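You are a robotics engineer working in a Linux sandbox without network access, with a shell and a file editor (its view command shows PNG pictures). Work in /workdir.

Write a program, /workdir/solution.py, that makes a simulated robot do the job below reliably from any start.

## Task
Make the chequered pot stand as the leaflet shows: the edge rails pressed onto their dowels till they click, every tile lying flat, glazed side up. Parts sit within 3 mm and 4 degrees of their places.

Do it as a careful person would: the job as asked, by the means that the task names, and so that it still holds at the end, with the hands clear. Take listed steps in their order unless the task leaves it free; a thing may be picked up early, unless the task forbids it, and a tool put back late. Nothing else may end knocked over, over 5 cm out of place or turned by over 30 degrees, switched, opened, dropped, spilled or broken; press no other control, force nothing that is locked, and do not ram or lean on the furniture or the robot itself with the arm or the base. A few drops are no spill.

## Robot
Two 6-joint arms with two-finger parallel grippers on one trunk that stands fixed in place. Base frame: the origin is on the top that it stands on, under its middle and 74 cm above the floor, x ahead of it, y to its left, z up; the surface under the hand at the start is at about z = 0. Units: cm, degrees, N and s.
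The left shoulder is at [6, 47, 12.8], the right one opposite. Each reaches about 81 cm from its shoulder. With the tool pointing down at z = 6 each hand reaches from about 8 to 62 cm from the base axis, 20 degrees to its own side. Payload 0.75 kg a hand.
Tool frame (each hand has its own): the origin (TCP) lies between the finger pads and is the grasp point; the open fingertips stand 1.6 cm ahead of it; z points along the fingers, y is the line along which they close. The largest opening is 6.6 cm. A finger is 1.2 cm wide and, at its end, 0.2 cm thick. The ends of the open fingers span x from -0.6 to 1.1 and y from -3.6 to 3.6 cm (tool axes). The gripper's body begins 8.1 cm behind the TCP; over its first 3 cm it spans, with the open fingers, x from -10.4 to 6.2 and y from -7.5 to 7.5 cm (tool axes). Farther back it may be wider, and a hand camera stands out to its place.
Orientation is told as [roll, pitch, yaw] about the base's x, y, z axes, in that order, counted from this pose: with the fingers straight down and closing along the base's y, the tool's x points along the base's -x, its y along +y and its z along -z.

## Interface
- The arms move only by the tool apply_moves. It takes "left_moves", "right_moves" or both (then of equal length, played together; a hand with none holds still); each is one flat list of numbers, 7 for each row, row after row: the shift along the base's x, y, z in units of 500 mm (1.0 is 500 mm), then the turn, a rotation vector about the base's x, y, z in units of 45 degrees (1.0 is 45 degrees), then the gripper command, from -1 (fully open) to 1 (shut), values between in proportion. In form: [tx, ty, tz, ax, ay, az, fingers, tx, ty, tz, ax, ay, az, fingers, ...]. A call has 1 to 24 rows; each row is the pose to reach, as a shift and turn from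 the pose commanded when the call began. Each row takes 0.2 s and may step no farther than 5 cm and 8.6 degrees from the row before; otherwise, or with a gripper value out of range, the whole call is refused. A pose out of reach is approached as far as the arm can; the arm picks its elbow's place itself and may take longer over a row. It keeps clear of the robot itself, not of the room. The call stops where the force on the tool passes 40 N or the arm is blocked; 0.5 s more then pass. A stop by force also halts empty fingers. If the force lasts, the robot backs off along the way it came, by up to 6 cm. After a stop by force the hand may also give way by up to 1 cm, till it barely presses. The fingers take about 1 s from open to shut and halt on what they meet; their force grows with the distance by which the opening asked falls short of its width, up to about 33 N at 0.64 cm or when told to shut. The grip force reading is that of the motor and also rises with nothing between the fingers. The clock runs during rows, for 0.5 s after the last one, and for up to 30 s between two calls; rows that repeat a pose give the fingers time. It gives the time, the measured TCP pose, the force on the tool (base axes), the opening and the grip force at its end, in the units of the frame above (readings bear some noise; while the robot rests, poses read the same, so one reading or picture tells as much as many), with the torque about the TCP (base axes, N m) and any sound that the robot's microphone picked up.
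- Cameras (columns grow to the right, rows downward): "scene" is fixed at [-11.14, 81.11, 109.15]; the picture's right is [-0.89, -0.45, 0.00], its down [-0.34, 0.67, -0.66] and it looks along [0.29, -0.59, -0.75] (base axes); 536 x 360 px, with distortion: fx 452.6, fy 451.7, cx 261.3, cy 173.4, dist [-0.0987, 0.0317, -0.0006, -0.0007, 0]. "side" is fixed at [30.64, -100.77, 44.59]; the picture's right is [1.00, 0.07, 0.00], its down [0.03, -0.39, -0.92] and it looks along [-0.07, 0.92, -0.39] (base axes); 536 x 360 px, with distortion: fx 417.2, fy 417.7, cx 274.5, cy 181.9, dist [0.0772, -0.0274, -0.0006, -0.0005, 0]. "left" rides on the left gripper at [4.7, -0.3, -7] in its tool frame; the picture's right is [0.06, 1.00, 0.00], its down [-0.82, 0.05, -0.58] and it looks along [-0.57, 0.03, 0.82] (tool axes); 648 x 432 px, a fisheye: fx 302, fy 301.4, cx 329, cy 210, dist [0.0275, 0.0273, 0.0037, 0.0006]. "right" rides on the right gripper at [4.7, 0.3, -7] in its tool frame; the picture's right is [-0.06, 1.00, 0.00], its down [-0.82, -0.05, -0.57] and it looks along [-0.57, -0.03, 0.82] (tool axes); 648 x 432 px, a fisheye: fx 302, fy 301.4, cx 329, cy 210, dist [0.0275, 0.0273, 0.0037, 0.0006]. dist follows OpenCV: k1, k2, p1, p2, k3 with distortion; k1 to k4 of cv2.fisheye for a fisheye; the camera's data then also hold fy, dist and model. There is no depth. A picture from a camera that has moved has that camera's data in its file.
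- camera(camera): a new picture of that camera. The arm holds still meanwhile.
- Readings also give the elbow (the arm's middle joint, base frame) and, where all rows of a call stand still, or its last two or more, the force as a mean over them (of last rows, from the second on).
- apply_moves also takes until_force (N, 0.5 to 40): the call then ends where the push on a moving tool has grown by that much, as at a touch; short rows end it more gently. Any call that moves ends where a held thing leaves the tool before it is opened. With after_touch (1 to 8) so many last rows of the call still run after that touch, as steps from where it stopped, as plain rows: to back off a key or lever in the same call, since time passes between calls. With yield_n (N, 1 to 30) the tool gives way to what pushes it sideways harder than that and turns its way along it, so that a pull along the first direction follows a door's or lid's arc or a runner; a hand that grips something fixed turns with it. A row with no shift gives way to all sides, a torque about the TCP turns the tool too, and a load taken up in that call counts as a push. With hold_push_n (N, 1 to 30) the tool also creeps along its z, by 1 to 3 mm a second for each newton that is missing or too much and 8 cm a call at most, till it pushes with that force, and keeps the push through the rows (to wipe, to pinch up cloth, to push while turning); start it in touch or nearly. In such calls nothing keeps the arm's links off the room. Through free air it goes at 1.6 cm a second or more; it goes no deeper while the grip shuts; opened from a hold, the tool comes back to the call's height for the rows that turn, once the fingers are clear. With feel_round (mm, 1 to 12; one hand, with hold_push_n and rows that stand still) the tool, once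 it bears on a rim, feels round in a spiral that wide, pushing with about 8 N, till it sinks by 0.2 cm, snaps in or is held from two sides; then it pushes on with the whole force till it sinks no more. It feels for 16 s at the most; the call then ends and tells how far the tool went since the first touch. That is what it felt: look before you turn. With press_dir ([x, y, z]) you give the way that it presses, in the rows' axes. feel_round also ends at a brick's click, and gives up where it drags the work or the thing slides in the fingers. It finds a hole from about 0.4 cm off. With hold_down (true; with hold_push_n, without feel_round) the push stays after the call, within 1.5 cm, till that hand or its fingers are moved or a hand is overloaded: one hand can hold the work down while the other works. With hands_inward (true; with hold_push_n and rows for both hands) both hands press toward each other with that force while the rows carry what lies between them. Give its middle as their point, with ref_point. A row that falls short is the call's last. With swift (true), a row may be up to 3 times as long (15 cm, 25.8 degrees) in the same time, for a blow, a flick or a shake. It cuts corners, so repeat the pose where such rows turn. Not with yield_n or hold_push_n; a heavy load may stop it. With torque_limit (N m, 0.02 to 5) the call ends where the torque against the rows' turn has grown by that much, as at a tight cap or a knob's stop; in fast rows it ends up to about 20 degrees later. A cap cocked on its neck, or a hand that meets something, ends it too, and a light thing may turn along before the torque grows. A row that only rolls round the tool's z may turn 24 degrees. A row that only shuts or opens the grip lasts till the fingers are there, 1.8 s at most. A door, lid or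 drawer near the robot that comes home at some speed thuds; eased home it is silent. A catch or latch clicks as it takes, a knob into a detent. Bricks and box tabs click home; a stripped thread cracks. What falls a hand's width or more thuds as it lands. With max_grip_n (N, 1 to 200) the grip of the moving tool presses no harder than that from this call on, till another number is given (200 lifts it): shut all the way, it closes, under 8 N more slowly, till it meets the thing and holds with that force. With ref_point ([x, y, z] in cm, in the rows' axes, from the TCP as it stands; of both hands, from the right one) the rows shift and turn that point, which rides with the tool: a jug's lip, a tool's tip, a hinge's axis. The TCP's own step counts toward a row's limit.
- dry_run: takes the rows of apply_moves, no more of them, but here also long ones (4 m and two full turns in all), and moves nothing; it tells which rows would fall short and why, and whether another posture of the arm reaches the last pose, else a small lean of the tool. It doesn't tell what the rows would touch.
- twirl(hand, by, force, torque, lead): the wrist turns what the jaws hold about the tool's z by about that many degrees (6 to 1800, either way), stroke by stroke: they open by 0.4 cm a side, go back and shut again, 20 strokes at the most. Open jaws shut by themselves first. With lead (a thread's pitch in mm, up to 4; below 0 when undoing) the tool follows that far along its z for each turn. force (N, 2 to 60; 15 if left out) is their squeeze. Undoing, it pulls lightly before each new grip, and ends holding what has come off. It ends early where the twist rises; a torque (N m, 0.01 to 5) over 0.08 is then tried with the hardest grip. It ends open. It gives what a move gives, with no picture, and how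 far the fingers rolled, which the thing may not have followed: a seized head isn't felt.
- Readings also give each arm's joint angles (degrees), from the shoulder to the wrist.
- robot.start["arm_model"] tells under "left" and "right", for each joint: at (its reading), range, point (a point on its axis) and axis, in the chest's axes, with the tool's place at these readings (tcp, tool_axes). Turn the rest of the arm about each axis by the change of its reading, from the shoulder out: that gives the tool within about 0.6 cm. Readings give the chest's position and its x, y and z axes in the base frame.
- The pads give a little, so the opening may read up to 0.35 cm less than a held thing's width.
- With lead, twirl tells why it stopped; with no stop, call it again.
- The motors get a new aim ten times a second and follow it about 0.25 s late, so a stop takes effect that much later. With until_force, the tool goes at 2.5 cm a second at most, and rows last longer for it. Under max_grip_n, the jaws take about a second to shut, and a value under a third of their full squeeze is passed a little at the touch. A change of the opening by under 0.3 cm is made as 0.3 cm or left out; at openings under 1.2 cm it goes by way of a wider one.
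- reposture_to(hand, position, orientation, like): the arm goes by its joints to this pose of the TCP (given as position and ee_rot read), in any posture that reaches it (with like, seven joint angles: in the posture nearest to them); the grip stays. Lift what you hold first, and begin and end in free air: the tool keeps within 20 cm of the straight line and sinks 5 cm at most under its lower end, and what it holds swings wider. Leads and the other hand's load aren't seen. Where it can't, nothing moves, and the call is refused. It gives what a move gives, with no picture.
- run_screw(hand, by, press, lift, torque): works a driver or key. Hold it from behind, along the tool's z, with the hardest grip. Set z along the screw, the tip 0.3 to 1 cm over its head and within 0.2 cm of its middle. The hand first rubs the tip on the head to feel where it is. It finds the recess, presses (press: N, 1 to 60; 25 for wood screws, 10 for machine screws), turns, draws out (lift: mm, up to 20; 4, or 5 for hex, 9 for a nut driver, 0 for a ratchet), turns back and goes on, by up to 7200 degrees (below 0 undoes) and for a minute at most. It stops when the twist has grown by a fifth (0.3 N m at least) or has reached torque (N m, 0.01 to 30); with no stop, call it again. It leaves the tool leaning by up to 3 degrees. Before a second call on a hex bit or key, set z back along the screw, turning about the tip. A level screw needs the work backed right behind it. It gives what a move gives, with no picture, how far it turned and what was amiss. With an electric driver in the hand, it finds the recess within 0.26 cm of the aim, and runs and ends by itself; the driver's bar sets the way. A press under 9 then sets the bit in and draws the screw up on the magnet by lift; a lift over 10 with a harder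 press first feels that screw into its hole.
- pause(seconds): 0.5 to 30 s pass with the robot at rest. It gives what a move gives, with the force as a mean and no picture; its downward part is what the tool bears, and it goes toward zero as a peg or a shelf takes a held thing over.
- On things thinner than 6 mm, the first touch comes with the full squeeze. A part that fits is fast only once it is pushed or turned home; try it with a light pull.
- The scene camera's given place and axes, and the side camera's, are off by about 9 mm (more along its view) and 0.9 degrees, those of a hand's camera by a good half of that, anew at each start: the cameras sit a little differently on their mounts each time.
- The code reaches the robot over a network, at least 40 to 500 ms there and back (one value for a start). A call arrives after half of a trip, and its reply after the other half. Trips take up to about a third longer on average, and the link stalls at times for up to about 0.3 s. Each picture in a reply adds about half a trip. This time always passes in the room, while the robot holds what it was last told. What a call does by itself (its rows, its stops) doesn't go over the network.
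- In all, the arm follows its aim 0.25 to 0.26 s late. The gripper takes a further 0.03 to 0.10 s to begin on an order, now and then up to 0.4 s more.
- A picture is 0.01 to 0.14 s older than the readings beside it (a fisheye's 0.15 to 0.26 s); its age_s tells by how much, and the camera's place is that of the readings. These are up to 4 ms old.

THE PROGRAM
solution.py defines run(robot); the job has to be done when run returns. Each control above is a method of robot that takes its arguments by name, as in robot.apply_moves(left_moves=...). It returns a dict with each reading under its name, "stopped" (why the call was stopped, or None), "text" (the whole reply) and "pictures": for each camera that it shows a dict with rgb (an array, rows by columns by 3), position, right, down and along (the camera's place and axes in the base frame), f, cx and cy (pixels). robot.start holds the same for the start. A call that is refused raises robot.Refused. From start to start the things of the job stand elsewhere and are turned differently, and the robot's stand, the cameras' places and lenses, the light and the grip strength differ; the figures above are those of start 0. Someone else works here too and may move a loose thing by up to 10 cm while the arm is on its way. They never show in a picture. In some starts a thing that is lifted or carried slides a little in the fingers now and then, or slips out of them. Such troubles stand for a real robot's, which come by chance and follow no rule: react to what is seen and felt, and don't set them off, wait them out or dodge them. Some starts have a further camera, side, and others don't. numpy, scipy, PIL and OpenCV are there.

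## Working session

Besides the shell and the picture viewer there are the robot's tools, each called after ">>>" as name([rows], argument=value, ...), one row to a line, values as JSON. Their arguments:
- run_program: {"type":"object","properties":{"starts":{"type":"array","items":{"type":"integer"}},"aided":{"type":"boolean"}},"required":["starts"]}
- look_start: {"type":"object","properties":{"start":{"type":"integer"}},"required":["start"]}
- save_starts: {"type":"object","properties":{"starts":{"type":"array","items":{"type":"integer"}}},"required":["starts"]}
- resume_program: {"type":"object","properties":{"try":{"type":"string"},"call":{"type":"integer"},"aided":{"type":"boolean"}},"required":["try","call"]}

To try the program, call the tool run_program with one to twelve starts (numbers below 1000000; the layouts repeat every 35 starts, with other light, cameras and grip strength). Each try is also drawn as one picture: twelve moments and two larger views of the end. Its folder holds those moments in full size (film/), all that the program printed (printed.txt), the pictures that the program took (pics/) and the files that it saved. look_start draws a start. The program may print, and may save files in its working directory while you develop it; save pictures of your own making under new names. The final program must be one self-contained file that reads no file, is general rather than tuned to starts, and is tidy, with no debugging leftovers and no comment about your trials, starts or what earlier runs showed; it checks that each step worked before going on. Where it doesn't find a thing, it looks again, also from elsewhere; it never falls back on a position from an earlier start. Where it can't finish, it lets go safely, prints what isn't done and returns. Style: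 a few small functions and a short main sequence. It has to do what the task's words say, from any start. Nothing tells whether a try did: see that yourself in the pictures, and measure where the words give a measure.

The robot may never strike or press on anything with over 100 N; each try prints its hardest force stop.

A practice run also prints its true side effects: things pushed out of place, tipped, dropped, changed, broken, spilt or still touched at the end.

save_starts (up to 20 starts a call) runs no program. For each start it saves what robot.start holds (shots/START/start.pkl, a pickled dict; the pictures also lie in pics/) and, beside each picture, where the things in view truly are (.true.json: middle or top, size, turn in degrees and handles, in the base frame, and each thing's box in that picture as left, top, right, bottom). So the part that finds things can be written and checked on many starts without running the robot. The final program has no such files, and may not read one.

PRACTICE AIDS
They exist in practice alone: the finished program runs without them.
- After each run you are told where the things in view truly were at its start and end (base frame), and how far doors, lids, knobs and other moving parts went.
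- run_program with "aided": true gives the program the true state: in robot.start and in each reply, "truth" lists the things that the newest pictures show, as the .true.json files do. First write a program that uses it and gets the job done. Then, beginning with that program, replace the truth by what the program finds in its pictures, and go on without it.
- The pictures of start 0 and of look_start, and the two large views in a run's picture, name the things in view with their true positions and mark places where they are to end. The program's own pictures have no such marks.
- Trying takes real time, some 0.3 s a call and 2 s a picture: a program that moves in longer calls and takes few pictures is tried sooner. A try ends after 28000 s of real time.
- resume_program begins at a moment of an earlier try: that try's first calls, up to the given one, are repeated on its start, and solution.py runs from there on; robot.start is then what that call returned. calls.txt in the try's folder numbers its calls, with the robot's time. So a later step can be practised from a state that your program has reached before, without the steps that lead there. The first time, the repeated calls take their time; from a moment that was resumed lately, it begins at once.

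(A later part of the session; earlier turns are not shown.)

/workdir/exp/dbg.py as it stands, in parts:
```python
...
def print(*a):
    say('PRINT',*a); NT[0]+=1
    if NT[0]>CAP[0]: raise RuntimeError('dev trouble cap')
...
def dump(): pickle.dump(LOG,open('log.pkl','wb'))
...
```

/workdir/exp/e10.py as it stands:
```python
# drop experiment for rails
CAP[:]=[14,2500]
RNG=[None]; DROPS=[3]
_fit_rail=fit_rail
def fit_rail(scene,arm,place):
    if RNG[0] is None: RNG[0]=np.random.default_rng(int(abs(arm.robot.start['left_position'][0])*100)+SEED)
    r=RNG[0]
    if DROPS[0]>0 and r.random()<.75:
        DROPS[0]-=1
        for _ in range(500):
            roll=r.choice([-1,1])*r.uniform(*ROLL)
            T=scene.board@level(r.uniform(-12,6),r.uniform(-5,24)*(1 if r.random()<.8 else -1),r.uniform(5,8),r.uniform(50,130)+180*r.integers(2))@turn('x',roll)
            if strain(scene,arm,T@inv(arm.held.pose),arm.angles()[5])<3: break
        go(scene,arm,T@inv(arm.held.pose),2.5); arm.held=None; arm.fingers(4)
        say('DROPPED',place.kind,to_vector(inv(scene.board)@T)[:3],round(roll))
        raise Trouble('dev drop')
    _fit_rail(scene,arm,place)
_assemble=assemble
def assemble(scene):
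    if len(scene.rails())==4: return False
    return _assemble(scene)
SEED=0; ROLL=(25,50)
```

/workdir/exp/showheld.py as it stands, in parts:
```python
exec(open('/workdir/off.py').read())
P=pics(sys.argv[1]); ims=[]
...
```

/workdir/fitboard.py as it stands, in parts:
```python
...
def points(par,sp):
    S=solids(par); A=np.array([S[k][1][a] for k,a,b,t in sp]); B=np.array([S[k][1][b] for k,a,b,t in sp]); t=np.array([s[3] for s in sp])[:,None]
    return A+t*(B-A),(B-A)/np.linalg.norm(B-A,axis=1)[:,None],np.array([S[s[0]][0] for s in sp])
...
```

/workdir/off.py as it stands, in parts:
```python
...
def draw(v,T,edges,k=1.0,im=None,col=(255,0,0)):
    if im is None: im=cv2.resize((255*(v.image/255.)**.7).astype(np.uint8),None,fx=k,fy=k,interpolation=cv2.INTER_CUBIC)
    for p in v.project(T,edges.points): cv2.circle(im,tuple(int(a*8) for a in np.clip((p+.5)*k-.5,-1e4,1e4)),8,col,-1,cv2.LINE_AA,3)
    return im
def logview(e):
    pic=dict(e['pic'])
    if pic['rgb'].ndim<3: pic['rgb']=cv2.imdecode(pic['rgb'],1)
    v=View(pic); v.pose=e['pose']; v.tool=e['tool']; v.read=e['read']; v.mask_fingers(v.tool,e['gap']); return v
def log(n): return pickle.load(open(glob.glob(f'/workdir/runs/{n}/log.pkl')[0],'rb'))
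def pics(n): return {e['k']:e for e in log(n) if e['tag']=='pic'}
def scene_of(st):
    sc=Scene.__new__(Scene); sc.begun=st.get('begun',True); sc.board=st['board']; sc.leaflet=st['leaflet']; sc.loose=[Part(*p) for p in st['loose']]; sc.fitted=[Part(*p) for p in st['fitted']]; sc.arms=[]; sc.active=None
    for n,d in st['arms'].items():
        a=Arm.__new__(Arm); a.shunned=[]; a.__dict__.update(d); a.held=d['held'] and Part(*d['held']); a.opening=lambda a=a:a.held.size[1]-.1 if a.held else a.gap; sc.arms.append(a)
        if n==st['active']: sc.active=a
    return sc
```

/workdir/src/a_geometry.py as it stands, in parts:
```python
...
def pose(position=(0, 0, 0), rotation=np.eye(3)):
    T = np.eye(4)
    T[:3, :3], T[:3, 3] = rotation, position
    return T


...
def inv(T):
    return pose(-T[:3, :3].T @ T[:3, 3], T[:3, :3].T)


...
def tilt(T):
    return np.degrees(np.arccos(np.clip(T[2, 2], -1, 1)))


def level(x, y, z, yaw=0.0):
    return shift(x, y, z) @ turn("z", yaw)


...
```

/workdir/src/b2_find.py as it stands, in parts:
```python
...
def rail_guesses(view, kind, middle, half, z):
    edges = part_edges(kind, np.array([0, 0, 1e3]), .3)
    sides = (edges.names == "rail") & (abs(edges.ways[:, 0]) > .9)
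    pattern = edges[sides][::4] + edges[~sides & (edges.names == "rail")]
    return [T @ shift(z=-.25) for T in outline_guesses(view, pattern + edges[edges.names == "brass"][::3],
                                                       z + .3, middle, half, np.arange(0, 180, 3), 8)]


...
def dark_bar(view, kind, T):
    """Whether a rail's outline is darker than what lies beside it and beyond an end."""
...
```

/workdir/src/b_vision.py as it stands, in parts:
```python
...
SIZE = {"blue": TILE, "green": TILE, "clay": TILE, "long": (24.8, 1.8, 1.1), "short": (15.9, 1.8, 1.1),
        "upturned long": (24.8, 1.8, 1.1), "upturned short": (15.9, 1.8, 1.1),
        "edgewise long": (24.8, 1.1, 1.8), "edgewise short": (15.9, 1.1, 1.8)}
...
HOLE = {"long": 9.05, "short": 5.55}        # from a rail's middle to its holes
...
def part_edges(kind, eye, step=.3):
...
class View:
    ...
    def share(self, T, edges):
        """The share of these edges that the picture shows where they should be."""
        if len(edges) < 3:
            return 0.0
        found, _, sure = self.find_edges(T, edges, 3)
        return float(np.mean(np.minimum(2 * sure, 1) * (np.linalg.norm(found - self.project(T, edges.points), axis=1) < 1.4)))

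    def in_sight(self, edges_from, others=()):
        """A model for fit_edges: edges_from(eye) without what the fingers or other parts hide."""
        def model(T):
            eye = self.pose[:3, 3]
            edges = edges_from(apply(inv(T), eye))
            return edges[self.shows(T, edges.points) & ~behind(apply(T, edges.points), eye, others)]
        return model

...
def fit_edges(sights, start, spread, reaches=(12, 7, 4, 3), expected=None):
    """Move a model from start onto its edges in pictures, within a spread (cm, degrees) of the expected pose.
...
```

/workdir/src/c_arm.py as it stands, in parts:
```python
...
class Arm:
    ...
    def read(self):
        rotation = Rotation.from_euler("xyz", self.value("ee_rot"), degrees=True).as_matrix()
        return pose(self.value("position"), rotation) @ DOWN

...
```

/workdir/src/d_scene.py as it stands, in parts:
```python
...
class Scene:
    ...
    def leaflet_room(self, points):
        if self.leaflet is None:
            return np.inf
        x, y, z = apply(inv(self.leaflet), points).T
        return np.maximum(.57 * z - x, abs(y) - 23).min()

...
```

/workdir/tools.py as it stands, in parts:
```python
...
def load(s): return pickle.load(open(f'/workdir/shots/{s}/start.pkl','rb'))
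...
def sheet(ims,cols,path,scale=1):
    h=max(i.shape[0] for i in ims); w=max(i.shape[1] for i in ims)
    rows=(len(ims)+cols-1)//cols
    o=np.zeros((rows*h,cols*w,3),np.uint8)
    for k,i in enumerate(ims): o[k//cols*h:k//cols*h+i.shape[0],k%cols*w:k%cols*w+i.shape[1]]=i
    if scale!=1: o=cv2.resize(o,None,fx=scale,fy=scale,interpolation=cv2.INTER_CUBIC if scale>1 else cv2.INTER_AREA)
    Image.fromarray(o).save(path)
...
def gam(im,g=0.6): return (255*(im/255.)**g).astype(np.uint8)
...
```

```bash
cd /workdir && for s in 30 31; do echo == $s; grep -vE 'calib' runs/027_start$s/out.txt | sed "s/'blue': 6, 'green': 6, 'clay': 0, //" | cut -c1-230 | head -48; done; cat tools.py
```

```text
== 30
[44 92.2] survey {'long': 2, 'short': 2, 'upturned long': 0, 'upturned short': 0, 'edgewise long': 0, 'edgewise short': 0}
[44 92.2] JOB left long [46.64 23.06  1.55] tilt 1 -> [-8.9  0. ] lean 20 x 3.9
[54 113.7]   held pic 22 tilt was 1 [ 0.07 -0.03  0.09 -0.77  0.41  0.45] bite 0.75 1.67
[56 119.0] DROPPED long [-2.76 23.19  5.75] 46
[56 119.0] PRINT Setback: dev drop.
[59 125.1]  look_round left [34. 22. 45.] {'long': 1, 'short': 2, 'upturned long': 0, 'upturned short': 0, 'edgewise long': 0, 'edgewise short': 0}
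[59 125.1] JOB left long [41.13 23.09  1.64] tilt 1 -> [-8.9  0. ] lean 20 x 3.9
[68 141.2]   held pic 26 tilt was 0 [-0.1  -0.01  0.03 -0.36  0.24  0.14] bite 0.69 1.67
[71 151.4] DROPPED long [-8.64 21.79  7.12] -31
[71 151.4] PRINT Setback: dev drop.
[78 165.7]  look_round left [29. 13. 45.] {'long': 0, 'short': 2, 'upturned long': 0, 'upturned short': 0, 'edgewise long': 1, 'edgewise short': 0}
[85 178.7]   STUDY edgewise long -> edgewise long [24.98 17.48  2.22  0.02  0.92 87.86] heading 88 [('long ed', [25.3, 18.0, 2.1], 88.0, 90), ('long ed', [33.9, 19.0, 3.0], -73.0, 172), ('short e', [41.5, -37.0, 1.8], 0.0, 0), ('s
[95 200.0]   held pic 34 tilt was 1 [-0.1   0.   -0.06  0.17  0.68  0.1 ] bite 0.58 0.99
[102 220.4]   TIPPED
[105 229.9]  look_round left [37. -5. 90.] {'long': 0, 'short': 2, 'upturned long': 0, 'upturned short': 0, 'edgewise long': 0, 'edgewise short': 0}
[105 229.9]   RIGHTED [('short', array([ 41.19, -37.09,   1.68])), ('short', array([ 46.72, -37.11,   1.59]))] [('long ed', [37.9, -5.0, 4.1], -105.0, 90), ('long ed', [33.9, 19.0, 3.0], -73.0, 172), ('short e', [41.5, -37.0, 1.8]
[107 234.3]  look_round left [38  2 90] {'long': 0, 'short': 2, 'upturned long': 0, 'upturned short': 0, 'edgewise long': 0, 'edgewise short': 0}
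[109 240.8]  look_round left [38 20 45] {'long': 0, 'short': 2, 'upturned long': 1, 'upturned short': 0, 'edgewise long': 0, 'edgewise short': 0}
[111 245.9]  look_round left [42 36 45] {'long': 0, 'short': 2, 'upturned long': 1, 'upturned short': 0, 'edgewise long': 0, 'edgewise short': 0}
[113 250.6]  look_round left [26 42  0] {'long': 0, 'short': 2, 'upturned long': 1, 'upturned short': 0, 'edgewise long': 0, 'edgewise short': 0}
[115 256.6]  look_round left [18 26 45] {'long': 0, 'short': 2, 'upturned long': 1, 'upturned short': 0, 'edgewise long': 0, 'edgewise short': 0}
[117 261.4]  look_round left [16 10 45] {'long': 0, 'short': 2, 'upturned long': 2, 'upturned short': 0, 'edgewise long': 0, 'edgewise short': 0}
[121 275.6]  look_round right [38 -2 90] {'long': 0, 'short': 2, 'upturned long': 2, 'upturned short': 0, 'edgewise long': 0, 'edgewise short': 0}
[123 282.6]  look_round right [ 38 -20  45] {'long': 0, 'short': 2, 'upturned long': 5, 'upturned short': 0, 'edgewise long': 0, 'edgewise short': 0}
[125 287.7]  look_round right [ 42 -36  45] {'long': 0, 'short': 2, 'upturned long': 5, 'upturned short': 0, 'edgewise long': 0, 'edgewise short': 0}
[127 292.9]  look_round right [ 26 -42   0] {'long': 0, 'short': 2, 'upturned long': 5, 'upturned short': 0, 'edgewise long': 0, 'edgewise short': 0}
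[129 298.9]  look_round right [ 18 -26  45] {'long': 0, 'short': 2, 'upturned long': 5, 'upturned short': 0, 'edgewise long': 0, 'edgewise short': 0}
[131 304.4]  look_round right [ 16 -10  45] {'long': 0, 'short': 2, 'upturned long': 5, 'upturned short': 0, 'edgewise long': 0, 'edgewise short': 0}
[133 309.8]  look_round right [14 -4  0] {'long': 0, 'short': 2, 'upturned long': 6, 'upturned short': 0, 'edgewise long': 0, 'edgewise short': 0}
[135 316.6]  look_round right [ 26 -16  90] {'long': 0, 'short': 2, 'upturned long': 6, 'upturned short': 0, 'edgewise long': 0, 'edgewise short': 0}
[137 321.7]  look_round right [ 30 -28  90] {'long': 0, 'short': 2, 'upturned long': 6, 'upturned short': 0, 'edgewise long': 0, 'edgewise short': 0}
[139 325.9]  look_round right [ 42 -24  90] {'long': 0, 'short': 2, 'upturned long': 6, 'upturned short': 0, 'edgewise long': 0, 'edgewise short': 0}
[141 330.5]  look_round right [ 46 -16  90] {'long': 0, 'short': 2, 'upturned long': 6, 'upturned short': 0, 'edgewise long': 2, 'edgewise short': 0}
[144 342.5]  look_round left [14  4  0] {'long': 0, 'short': 2, 'upturned long': 6, 'upturned short': 0, 'edgewise long': 2, 'edgewise short': 0}
[146 349.4]  look_round left [26 16 90] {'long': 0, 'short': 2, 'upturned long': 6, 'upturned short': 0, 'edgewise long': 2, 'edgewise short': 0}
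[148 354.1]  look_round left [30 28 90] {'long': 0, 'short': 2, 'upturned long': 6, 'upturned short': 0, 'edgewise long': 2, 'edgewise short': 0}
[150 357.8]  look_round left [42 24 90] {'long': 0, 'short': 2, 'upturned long': 6, 'upturned short': 0, 'edgewise long': 2, 'edgewise short': 0}
[152 361.6]  look_round left [46 16 90] {'long': 0, 'short': 2, 'upturned long': 6, 'upturned short': 0, 'edgewise long': 2, 'edgewise short': 0}
[159 375.1] PRINT Setback: the upturned long rail isn't where it was.
[162 386.5]  look_round left [38. 22. 45.] {'long': 0, 'short': 2, 'upturned long': 5, 'upturned short': 0, 'edgewise long': 2, 'edgewise short': 0}
[169 401.2] PRINT Setback: the upturned long rail isn't where it was.
[175 417.1]  look_round right [35. -9. 45.] {'long': 0, 'short': 2, 'upturned long': 4, 'upturned short': 0, 'edgewise long': 2, 'edgewise short': 0}
[181 427.0]   STUDY upturned long -> upturned long [ 46.6  -32.55   1.7    0.62   0.96  90.19] heading 90 [('long ed', [37.9, -5.0, 4.1], -105.0, 90), ('long ed', [33.9, 19.0, 3.0], -73.0, 172), ('short e', [41.5, -37.0, 1.8], 0.0
[190 444.5]   held pic 72 tilt was 1 [ 0.07 -0.02 -0.01 -0.15  0.05  0.17] bite 0.67 1.67
[204 471.4] PRINT Setback: the fingers missed the upturned long rail.
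[209 481.4]  look_round right [ 46. -21.  45.] {'long': 0, 'short': 2, 'upturned long': 3, 'upturned short': 0, 'edgewise long': 2, 'edgewise short': 0}
[216 493.6]   STUDY upturned long -> upturned long [ 41.09 -41.51   1.75   2.3    2.37  90.24] heading 90 [('long ed', [37.7, -5.0, 4.1], -106.0, 90), ('long ed', [33.9, 19.0, 3.0], -73.0, 172), ('short e', [41.5, -37.0, 1.8], 0.0
[219 505.7] PRINT Setback: the upturned long rail isn't where it was.
== 31
[44 106.8] survey {'long': 2, 'short': 2, 'upturned long': 0, 'upturned short': 0, 'edgewise long': 0, 'edgewise short': 0}
[44 106.8] JOB left long [47.01 32.9   1.56] tilt 1 -> [-8.9  0. ] lean 8 x 3.6
[54 132.3]   held pic 22 tilt was 1 [-0.13  0.05  0.06  0.75 -0.28 -0.55] bite 0.76 1.67
[57 144.4] DROPPED long [-7.86 17.81  6.35] 32
[57 144.4] PRINT Setback: dev drop.
[62 154.6]  look_round left [29. 27. 45.] {'long': 2, 'short': 2, 'upturned long': 0, 'upturned short': 0, 'edgewise long': 0, 'edgewise short': 0}
[62 154.6] JOB left long [28.39 22.62  2.65] tilt 2 -> [-8.9  0. ] lean 8 x 3.6
[72 176.6]   held pic 27 tilt was 6 [ 0.13  0.01  0.17  0.44 -0.59 -0.04] bite 0.89 1.67
[78 191.1]   lined [-0.01 -0.02  0.08 -0.2  -0.17  0.11]
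[83 197.6]   sink True steps 5 depth 0.7 [ 0.1  -0.11 -0.86] [-5.3 11.   2.3]
[89 204.3]   inspect pic 30 [-0.05  0.04  0.07 -0.02  0.18 -0.02] truth long  [28.1, 4.9, 3.5] yaw 90.0 tilt 0
[94 215.2]    !! snap 
[95 216.9]   pressed 0 1 [-4.6, 8.6, 14.2]
[95 216.9] JOB left long [41.49 32.86  1.77] tilt 0 -> [8.9 0. ] lean 20 x 3.9
[105 238.2]   held pic 33 tilt was 0 [-0.05 -0.03  0.09 -0.88 -0.07  0.52] bite 0.77 1.67
[108 249.3] DROPPED long [-9.85 18.53  6.71] 37
[108 249.3] PRINT Setback: dev drop.
[114 263.6]  look_round left [27. 19. 45.] {'long': 0, 'short': 2, 'upturned long': 1, 'upturned short': 0, 'edgewise long': 0, 'edgewise short': 0}
[120 277.3]   STUDY upturned long -> edgewise long [ 28.97  20.03   3.73 -38.7  -44.99 104.39] heading 110 [('long ed', [27.6, 23.8, 3.3], 110.0, 36), ('long ed', [28.2, 4.9, 3.4], 90.0, 0), ('short e', [41.5, -27.0, 1.8], 0.0, 0)
[129 299.3]   held pic 41 tilt was 52 [ 0.26 -0.01  0.14 -0.57 -1.28  0.27] bite 0.83 0.99
[135 315.4]   TIPPED
[138 324.9]  look_round left [37.  5. 90.] {'long': 0, 'short': 2, 'upturned long': 0, 'upturned short': 0, 'edgewise long': 0, 'edgewise short': 0}
[138 324.9]   RIGHTED [('short', array([ 41.34, -27.05,   1.76])), ('short', array([ 46.86, -27.05,   1.6 ]))] [('long ed', [35.5, 9.0, 3.8], 106.0, 0), ('long ed', [28.1, 4.9, 3.4], 90.0, 0), ('short e', [41.5, -27.0, 1.8], 0.0, 
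[140 329.4]  look_round left [38  2 90] {'long': 0, 'short': 2, 'upturned long': 0, 'upturned short': 0, 'edgewise long': 0, 'edgewise short': 0}
[142 336.9]  look_round left [38 20 45] {'long': 0, 'short': 2, 'upturned long': 0, 'upturned short': 0, 'edgewise long': 0, 'edgewise short': 0}
[144 342.7]  look_round left [42 36 45] {'long': 0, 'short': 2, 'upturned long': 0, 'upturned short': 0, 'edgewise long': 0, 'edgewise short': 0}
[146 348.3]  look_round left [26 42  0] {'long': 0, 'short': 2, 'upturned long': 0, 'upturned short': 0, 'edgewise long': 0, 'edgewise short': 0}
[148 355.2]  look_round left [18 26 45] {'long': 0, 'short': 2, 'upturned long': 0, 'upturned short': 0, 'edgewise long': 0, 'edgewise short': 0}
[150 361.1]  look_round left [16 10 45] {'long': 0, 'short': 2, 'upturned long': 0, 'upturned short': 0, 'edgewise long': 0, 'edgewise short': 0}
[154 376.4]  look_round right [38 -2 90] {'long': 0, 'short': 2, 'upturned long': 4, 'upturned short': 0, 'edgewise long': 0, 'edgewise short': 0}
[156 383.8]  look_round right [ 38 -20  45] {'long': 0, 'short': 2, 'upturned long': 4, 'upturned short': 0, 'edgewise long': 0, 'edgewise short': 0}
[158 389.3]  look_round right [ 42 -36  45] {'long': 0, 'short': 2, 'upturned long': 4, 'upturned short': 0, 'edgewise long': 0, 'edgewise short': 0}
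[160 394.7]  look_round right [ 26 -42   0] {'long': 0, 'short': 2, 'upturned long': 4, 'upturned short': 0, 'edgewise long': 0, 'edgewise short': 0}
[162 401.6]  look_round right [ 18 -26  45] {'long': 0, 'short': 2, 'upturned long': 4, 'upturned short': 0, 'edgewise long': 0, 'edgewise short': 0}
[164 407.0]  look_round right [ 16 -10  45] {'long': 0, 'short': 2, 'upturned long': 4, 'upturned short': 0, 'edgewise long': 1, 'edgewise short': 0}
[166 413.3]  look_round right [14 -4  0] {'long': 0, 'short': 2, 'upturned long': 4, 'upturned short': 0, 'edgewise long': 1, 'edgewise short': 0}
[168 420.6]  look_round right [ 26 -16  90] {'long': 0, 'short': 2, 'upturned long': 4, 'upturned short': 0, 'edgewise long': 1, 'edgewise short': 0}
[170 425.8]  look_round right [ 30 -28  90] {'long': 0, 'short': 2, 'upturned long': 4, 'upturned short': 0, 'edgewise long': 1, 'edgewise short': 0}
[172 430.4]  look_round right [ 42 -24  90] {'long': 0, 'short': 2, 'upturned long': 4, 'upturned short': 0, 'edgewise long': 1, 'edgewise short': 0}
[174 435.1]  look_round right [ 46 -16  90] {'long': 0, 'short': 2, 'upturned long': 4, 'upturned short': 0, 'edgewise long': 1, 'edgewise short': 0}
[177 447.6]  look_round left [14  4  0] {'long': 0, 'short': 2, 'upturned long': 4, 'upturned short': 0, 'edgewise long': 1, 'edgewise short': 0}
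[179 454.5]  look_round left [26 16 90] {'long': 0, 'short': 2, 'upturned long': 4, 'upturned short': 0, 'edgewise long': 1, 'edgewise short': 0}
[181 459.6]  look_round left [30 28 90] {'long': 0, 'short': 2, 'upturned long': 4, 'upturned short': 0, 'edgewise long': 1, 'edgewise short': 0}
[183 464.2]  look_round left [42 24 90] {'long': 0, 'short': 2, 'upturned long': 4, 'upturned short': 0, 'edgewise long': 1, 'edgewise short': 0}
[185 469.0]  look_round left [46 16 90] {'long': 0, 'short': 2, 'upturned long': 4, 'upturned short': 0, 'edgewise long': 1, 'edgewise short': 0}
[192 487.8] PRINT Setback: the upturned long rail isn't where it was.
[197 502.5]  look_round right [ 42. -23.  45.] {'long': 0, 'short': 2, 'upturned long': 4, 'upturned short': 0, 'edgewise long': 1, 'edgewise short': 0}
[204 517.6] PRINT Setback: the upturned long rail isn't where it was.
import pickle, json, glob, numpy as np, cv2
from PIL import Image
def load(s): return pickle.load(open(f'/workdir/shots/{s}/start.pkl','rb'))
def truth(s):
    out={}
    for f in glob.glob(f'/workdir/shots/{s}/pics/*.true.json'):
        for t in json.load(open(f))['things']:
            out[(t['name'],tuple(t['centre']))]=t
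    return sorted(out.values(),key=lambda t:(t['name'],t['centre']))
def sheet(ims,cols,path,scale=1):
    h=max(i.shape[0] for i in ims); w=max(i.shape[1] for i in ims)
    rows=(len(ims)+cols-1)//cols
    o=np.zeros((rows*h,cols*w,3),np.uint8)
    for k,i in enumerate(ims): o[k//cols*h:k//cols*h+i.shape[0],k%cols*w:k%cols*w+i.shape[1]]=i
    if scale!=1: o=cv2.resize(o,None,fx=scale,fy=scale,interpolation=cv2.INTER_CUBIC if scale>1 else cv2.INTER_AREA)
    Image.fromarray(o).save(path)
def pic(path): return np.array(Image.open(path).convert('RGB'))
def zoom(im,x0,y0,w,h,k): return cv2.resize(np.ascontiguousarray(im[y0:y0+h,x0:x0+w]),None,fx=k,fy=k,interpolation=cv2.INTER_CUBIC)
def gam(im,g=0.6): return (255*(im/255.)**g).astype(np.uint8)
def gridzoom(im,x0,y0,w,h,k,step=20):
    z=zoom(im,x0,y0,w,h,k).copy()
    for x in range((x0//step+1)*step,x0+w,step):
        X=int((x-x0+.5)*k); cv2.line(z,(X,0),(X,8),(255,0,0),1); cv2.putText(z,str(x),(X-10,20),0,0.4,(255,0,0),1)
        for y in range((y0//step+1)*step,y0+h,step): cv2.circle(z,(X,int((y-y0+.5)*k)),1,(255,0,0),-1)
    for y in range((y0//step+1)*step,y0+h,step): cv2.putText(z,str(y),(0,int((y-y0+.5)*k)+4),0,0.4,(255,0,0),1)
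    return z
```

```bash
cd /workdir && cat > /tmp/t2.py <<'E'
exec(open('/workdir/off.py').read())
ims=[]
for n,calls in (('027_start27',(62,105)),('027_start30',(105,109,117+0,123)),('027_start31',(114,138,154))):
    P={e['call']:e for e in pics(n).values()}
    for c in calls:
        v=logview(P[c]); im=gam(v.image.astype(np.uint8),.8).copy(); cv2.putText(im,f'{n[-2:]} {c}',(5,20),0,.7,(255,255,0),2); ims.append(im)
sheet(ims,3,'/tmp/a.png')
E
python3 /tmp/t2.py
```

```text
(no output)
```

View /tmp/a.png

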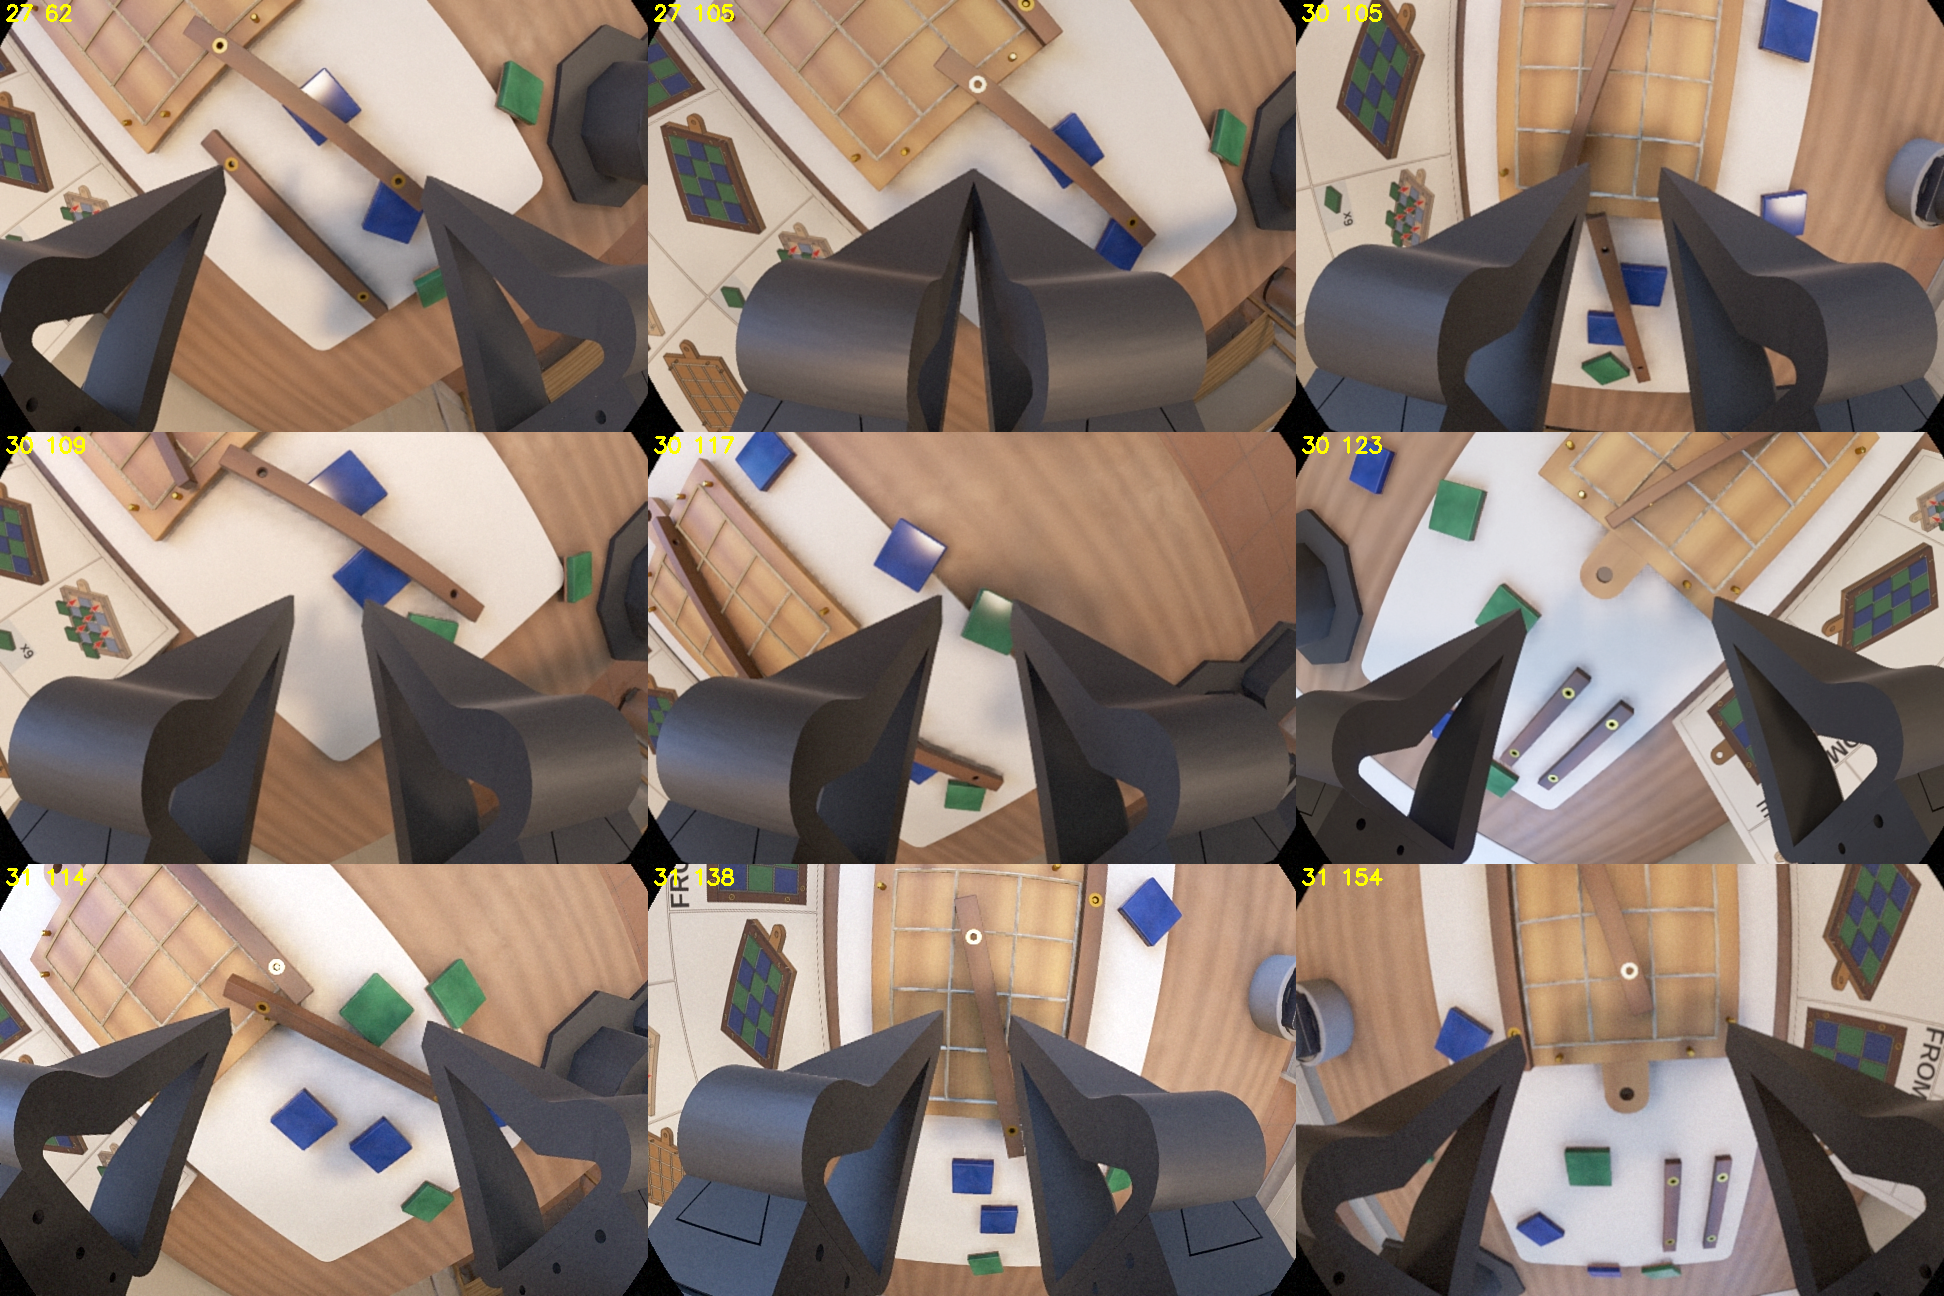

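```bash
cd /workdir; cat > /tmp/t3.py <<'E'
exec(open('/workdir/off.py').read())
for n in ('027_start30','027_start31'):
    L=log(n); held=None
    for e in L:
        if e['tag']=='pic' and e['held']: held=e['held']; lastpic=e
        if e['tag']=='play' and 'tip_over' in e['where']:
            P=e['tool']@held[1]; r=e['reply']
            print(n,e['call'],e['where'][-30:],P[:3,3],'tilt',round(tilt(P),1),'up',P[:3,2],'slope',P[2,0].round(3),r[e['n']+'_force'],r[e['n']+'_opening'])
    print(lastpic['scene']['board'][:3,3])
E
python3 /tmp/t3.py; grep -n "left the tool" -B3 runs/027_start29/out.txt | cut -c1-150; python3 - <<'E'
exec(open('/workdir/off.py').read())
for e in log('027_start29'):
    if e['tag']=='play' and 155<e['call']<168: print(e['call'],e['where'][-40:],e['tool'][:3,3],e['rows'],e['reply']['left_force'],e['reply']['left_opening'])
E
```

```text
027_start30 97 right_rail>tip_over>come_down [36.88 -5.03  8.29] tilt 37.9 up [-0.58  0.2   0.79] slope 0.012 [-6.7, 19.1, -3.1] 0.99
027_start30 98 right_rail>tip_over>come_down [36.85 -4.86  5.9 ] tilt 40.6 up [-0.63  0.17  0.76] slope -0.013 [1.0, -4.4, 4.2] 0.99
027_start30 99 right_rail>tip_over>come_down [36.68 -4.87  5.5 ] tilt 41.5 up [-0.64  0.17  0.75] slope -0.003 [0.0, 0.0, 3.4] 0.99
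027_start30 100 right_rail>tip_over>come_down [36.8  -5.08  4.68] tilt 42.0 up [-0.64  0.18  0.74] slope 0.009 [0.6, -4.6, 3.2] 0.99
027_start30 101 right_rail>tip_over [36.79 -5.08  4.64] tilt 41.9 up [-0.64  0.18  0.74] slope 0.007 [0.1, -2.5, 4.0] 2.17
027_start30 102 right_rail>tip_over [34.11 -4.99  6.16] tilt 41.2 up [-0.64  0.16  0.75] slope -0.017 [4.2, -14.6, -3.0] 2.17
[36.64 -5.03  2.8 ]
027_start31 130 right_rail>tip_over>come_down [36.83  4.94  9.72] tilt 42.3 up [-0.65 -0.18  0.74] slope 0.013 [-5.9, 12.7, -0.8] 0.99
027_start31 131 right_rail>tip_over>come_down [37.33  5.02  6.8 ] tilt 42.3 up [-0.64 -0.21  0.74] slope -0.023 [2.0, -0.9, 2.4] 0.99
027_start31 132 right_rail>tip_over>come_down [37.07  5.13  5.69] tilt 42.2 up [-0.64 -0.2   0.74] slope -0.016 [1.7, -2.2, 3.7] 0.99
027_start31 133 right_rail>tip_over>come_down [36.99  5.04  4.48] tilt 42.5 up [-0.65 -0.2   0.74] slope -0.013 [0.7, -0.8, 4.0] 0.99
027_start31 134 right_rail>tip_over [36.95  5.05  4.37] tilt 42.3 up [-0.64 -0.2   0.74] slope -0.019 [-1.0, 2.4, 0.7] 2.19
027_start31 135 right_rail>tip_over [34.52  3.99  6.27] tilt 42.4 up [-0.64 -0.22  0.74] slope -0.047 [0.2, 0.8, -4.7] 2.19
[37.09  4.87  2.8 ]
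24-[127 314.9]  look_round right [31. -9. 45.] {'blue': 6, 'green': 6, 'clay': 0, 'long': 1, 'short': 2, 'upturned long': 1, 'upturned short': 0, 'edg
25-[134 331.5]   STUDY upturned long -> upturned long [ 24.09  -8.88   2.96 -13.3   -5.67 127.91] heading 128 [('long ed', [41.5, 22.8, 1.8], -90.0, 0
26-[144 356.4]   held pic 43 tilt was 12 [ 0.08 -0.04  0.16  0.52  0.59  0.66] bite 0.81 1.7
27:[167 424.5]    !! None stopped in row 7 (left hand): the held thing left the tool; the commanded pose is now the measured one
28:[167 424.5] PRINT Setback: stopped in row 7 (left hand): the held thing left the tool; the commanded pose is now the measured one.
29-[172 433.9]  look_round left [33.  7. 45.] {'blue': 6, 'green': 6, 'clay': 0, 'long': 1, 'short': 2, 'upturned long': 0, 'upturned short': 0, 'edge
30-[179 451.1]   STUDY edgewise long -> upturned long [ 41.08 -36.2    1.72   3.45   3.67  89.15] heading 89 [('long ed', [41.5, 22.8, 1.8], -90.0, 0)
31-[188 470.8]   held pic 52 tilt was 0 [-0.14 -0.02  0.04 -0.65  1.32  0.14] bite 0.63 1.68
32:[190 474.6]    !! None stopped in row 7 (right hand): the held thing left the tool; the commanded pose is now the measured one
33:[190 474.6] PRINT Setback: stopped in row 7 (right hand): the held thing left the tool; the commanded pose is now the measured one.
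156 right_rail>swing_over>come_down [33.43  5.61  9.11] 35 [-6.8, 4.5, 0.9] 3.78
157 right_rail>swing_over>come_down [33.62  4.9   8.28] 10 [0.9, -0.1, 2.7] 3.78
158 right_rail>swing_over>come_down [33.17  4.9   6.49] 9 [-0.1, 1.9, 3.0] 3.78
159 right_rail>swing_over>come_down [33.57  4.85  5.43] 10 [1.0, 0.4, 6.7] 3.74
160 right_rail>swing_over [33.52  4.92  5.05] 1 [0.3, 0.9, 5.2] 1.7
161 right_rail>swing_over [33.99  4.49 28.14] 18 [-1.0, -0.8, -6.1] 1.68
164 right_rail>swing_over [33.71 -9.48 27.13] 53 [10.9, -13.9, 4.4] 1.68
166 right_rail>swing_over [33.59  6.37  9.92] 25 [0.9, 7.7, 12.7] 0.46
167 right_rail>swing_over [33.2   6.53  6.09] 9 [-2.5, 3.7, -0.1] 0.0
```

```bash
cd /workdir && cat > exp/stray.py <<'E'
exec(open('/workdir/off.py').read())
import time
def data(names):
    for n in names:
        for e in pics(n).values():
            w=e['where']
            if e['scene']['begun'] and not e['held'] and (w.endswith('search') or w.endswith('recover') or w.endswith('right_rail') or w.endswith('study')):
                yield n,e
def true_rails(e):
    out=[]
    for t in e['truth'] or []:
        k=t['name'].split()[0]
        if k in HOLE: out.append((k,level(*t['centre'],t['yaw']+(90 if k=='short' else 0)),t['tilt']))
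    return out
def match(kind,T,e):
    for i,(k,R,ti) in enumerate(true_rails(e)):
        d=inv(R)@T
        if k==kind and abs(d[0,3])<3 and abs(d[1,3])<3 and abs(d[1,0])<.15: return i
NAMES=['027_start27','027_start29','027_start30','027_start31']
E
cat > /tmp/t4.py <<'E'
exec(open('/workdir/exp/stray.py').read())
rows=[]; t0=time.time(); D=list(data(NAMES)); print(len(D))
import multiprocessing as mp
def work(j):
    n,e=D[j]; v=logview(e); out=[]
    for kind in HOLE:
        k2='upturned '+kind; model=v.in_sight(lambda eye:part_edges(k2,eye))
        for z in (1.8,3,4.2):
            for g in rail_guesses(v,k2,v.pose[:2,3],28,z):
                T,sh=fit_edges([(v,model)],g,(2,2,1,30,8,5),(14,9,6,4,3))
                if sh>.45: out.append((j,kind,z,T,sh))
    return out
cv2.setNumThreads(1)
with mp.Pool(2) as p: R=p.map(work,range(len(D)),1)
pickle.dump(R,open('/tmp/stray1.pkl','wb')); print(time.time()-t0)
E
OMP_NUM_THREADS=1 python3 /tmp/t4.py
```

```text
205
145.9256579875946
```

```bash
cd /workdir && cat > /tmp/t5.py <<'E'
exec(open('/workdir/exp/stray.py').read())
D=list(data(NAMES)); R=pickle.load(open('/tmp/stray1.pkl','rb'))
def feats(v,kind,T):
    k2='upturned '+kind; L=SIZE[kind][0]
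    E=v.in_sight(lambda eye:part_edges(k2,eye))(T); x=E.points[:,0]; side=abs(E.ways[:,0])>.9
    n=6; sec=[]
    for i in range(n):
        m=side&(x>=-L/2+i*L/n)&(x<-L/2+(i+1)*L/n)
        sec.append(v.share(T,E[m]) if m.sum()>=8 else np.nan)
    ends=[v.share(T,E[~side&(s*x>0)]) if (~side&(s*x>0)).sum()>=3 else np.nan for s in(-1,1)]
    return np.array(sec),np.array(ends),dark_bar(v,k2,T)
rows=[]
for (n,e),res in zip(D,R):
    v=logview(e); sc=scene_of(e['scene'])
    for j,kind,z,T,sh in res:
        if sh<.55: continue
        s,en,db=feats(v,kind,T); m=match(kind,T,e)
        rows.append(dict(j=j,kind=kind,z=z,T=T,sh=sh,sec=s,ends=en,db=db,m=m,room=sc.leaflet_room(T[None,:3,3])))
pickle.dump(rows,open('/tmp/stray2.pkl','wb'))
print(len(rows),sum(r['m'] is not None for r in rows))
E
python3 /tmp/t5.py; cat > /tmp/t6.py <<'E'
exec(open('/workdir/exp/stray.py').read())
import warnings; warnings.simplefilter('ignore')
D=list(data(NAMES)); rows=pickle.load(open('/tmp/stray2.pkl','rb'))
def ev(name,ok):
    good=[r for r in rows if r['room']>1 and .5<r['T'][2,3]<7 and ok(r)]
    tp={(r['j'],r['m']) for r in good if r['m'] is not None}; fp={(r['j'],r['kind'],*np.round(r['T'][:2,3]/4)) for r in good if r['m'] is None}
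    print(name,'tp',len(tp),'fp',len(fp)); return good
ev('all',lambda r:True)
ev('old',lambda r:r['sh']>.6 and r['db'])
for a in (.3,.45,.6):
  for vis in (4,5,6):
    for en in (0,1,2):
      ev(f'sec>{a} vis{vis} ends{en}',lambda r:r['db'] and r['sh']>.65 and np.nanmin(r['sec'])>a and np.isfinite(r['sec']).sum()>=vis and (r['ends']>.3).sum()>=en)
E
python3 /tmp/t6.py
```

```text
4418 1044
all tp 280 fp 1813
old tp 256 fp 661
sec>0.3 vis4 ends0 tp 244 fp 236
sec>0.3 vis4 ends1 tp 244 fp 197
sec>0.3 vis4 ends2 tp 126 fp 24
sec>0.3 vis5 ends0 tp 224 fp 171
sec>0.3 vis5 ends1 tp 224 fp 133
sec>0.3 vis5 ends2 tp 123 fp 23
sec>0.3 vis6 ends0 tp 189 fp 135
sec>0.3 vis6 ends1 tp 189 fp 100
sec>0.3 vis6 ends2 tp 122 fp 23
sec>0.45 vis4 ends0 tp 241 fp 223
sec>0.45 vis4 ends1 tp 241 fp 185
sec>0.45 vis4 ends2 tp 125 fp 23
sec>0.45 vis5 ends0 tp 221 fp 159
sec>0.45 vis5 ends1 tp 221 fp 122
sec>0.45 vis5 ends2 tp 122 fp 22
sec>0.45 vis6 ends0 tp 186 fp 125
sec>0.45 vis6 ends1 tp 186 fp 90
sec>0.45 vis6 ends2 tp 121 fp 22
sec>0.6 vis4 ends0 tp 231 fp 151
sec>0.6 vis4 ends1 tp 231 fp 143
sec>0.6 vis4 ends2 tp 119 fp 19
sec>0.6 vis5 ends0 tp 211 fp 94
sec>0.6 vis5 ends1 tp 211 fp 86
sec>0.6 vis5 ends2 tp 116 fp 18
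sec>0.6 vis6 ends0 tp 177 fp 64
sec>0.6 vis6 ends1 tp 177 fp 60
sec>0.6 vis6 ends2 tp 116 fp 18
```

```bash
cd /workdir && cat > /tmp/t7.py <<'E'
exec(open('/workdir/exp/stray.py').read())
import warnings; warnings.simplefilter('ignore')
D=list(data(NAMES)); rows=pickle.load(open('/tmp/stray2.pkl','rb'))
ok=lambda r:r['room']>1 and .5<r['T'][2,3]<7 and r['db'] and r['sh']>.65 and np.nanmin(r['sec'])>.45 and np.isfinite(r['sec']).sum()>=5 and (r['ends']>.3).sum()>=1
fp={}
for r in rows:
    if ok(r) and r['m'] is None: fp.setdefault((r['j'],r['kind'],*np.round(r['T'][:2,3]/4)),r)
fp=list(fp.values()); rng=np.random.default_rng(0); ims=[]
for i in rng.permutation(len(fp))[:12]:
    r=fp[i]; v=logview(D[r['j']][1]); k2='upturned '+r['kind']
    im=draw(v,r['T'],v.in_sight(lambda eye:part_edges(k2,eye))(r['T'])); cv2.putText(im,f"{len(ims)} {r['kind']}",(5,20),0,.7,(255,255,0),2); ims.append(im)
    print(len(ims)-1,r['kind'],r['T'][:3,3],round(tilt(r['T'])),r['sec'],r['ends'])
sheet(ims,4,'/tmp/a.png',.75)
E
python3 /tmp/t7.py
```

```text
0 short [34.99 15.59  2.62] 2 [1.   0.93 0.99 0.78 0.83 0.69] [1.   0.43]
1 short [ 41.54 -30.3    2.22] 1 [nan  1.  1.  1.  1.  1.] [nan 0.6]
2 short [ 51.87 -20.73   3.7 ] 19 [0.5  0.83 1.   1.   1.   0.62] [0.29 0.36]
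3 short [34.52 15.96  1.98] 26 [1.   1.   0.75 0.94 0.78  nan] [0.77  nan]
4 short [27.95  4.17  2.7 ] 14 [ 1.  1.  1.  1.  1. nan] [0.66  nan]
5 short [41.72 27.13  1.83] 5 [1. 1. 1. 1. 1. 1.] [0.   0.92]
6 short [41.29 33.26  1.78] 4 [1. 1. 1. 1. 1. 1.] [0.   0.86]
7 short [28.4   9.43  2.1 ] 15 [1.   0.99 1.   0.76 0.52 0.95] [nan  1.]
8 short [27.45 -0.31  2.65] 6 [0.5 1.  1.  1.  1.  1. ] [0.43  nan]
9 short [ 27.77 -11.     3.12] 25 [0.76 1.   0.79 1.   0.77 0.98] [0.   0.52]
10 short [30.27 10.76  4.61] 12 [0.99 0.59 0.93 1.   1.   0.69] [0.07 0.71]
11 long [51.93 -8.28  2.24] 11 [1. 1. 1. 1. 1. 1.] [0.32 0.  ]
```

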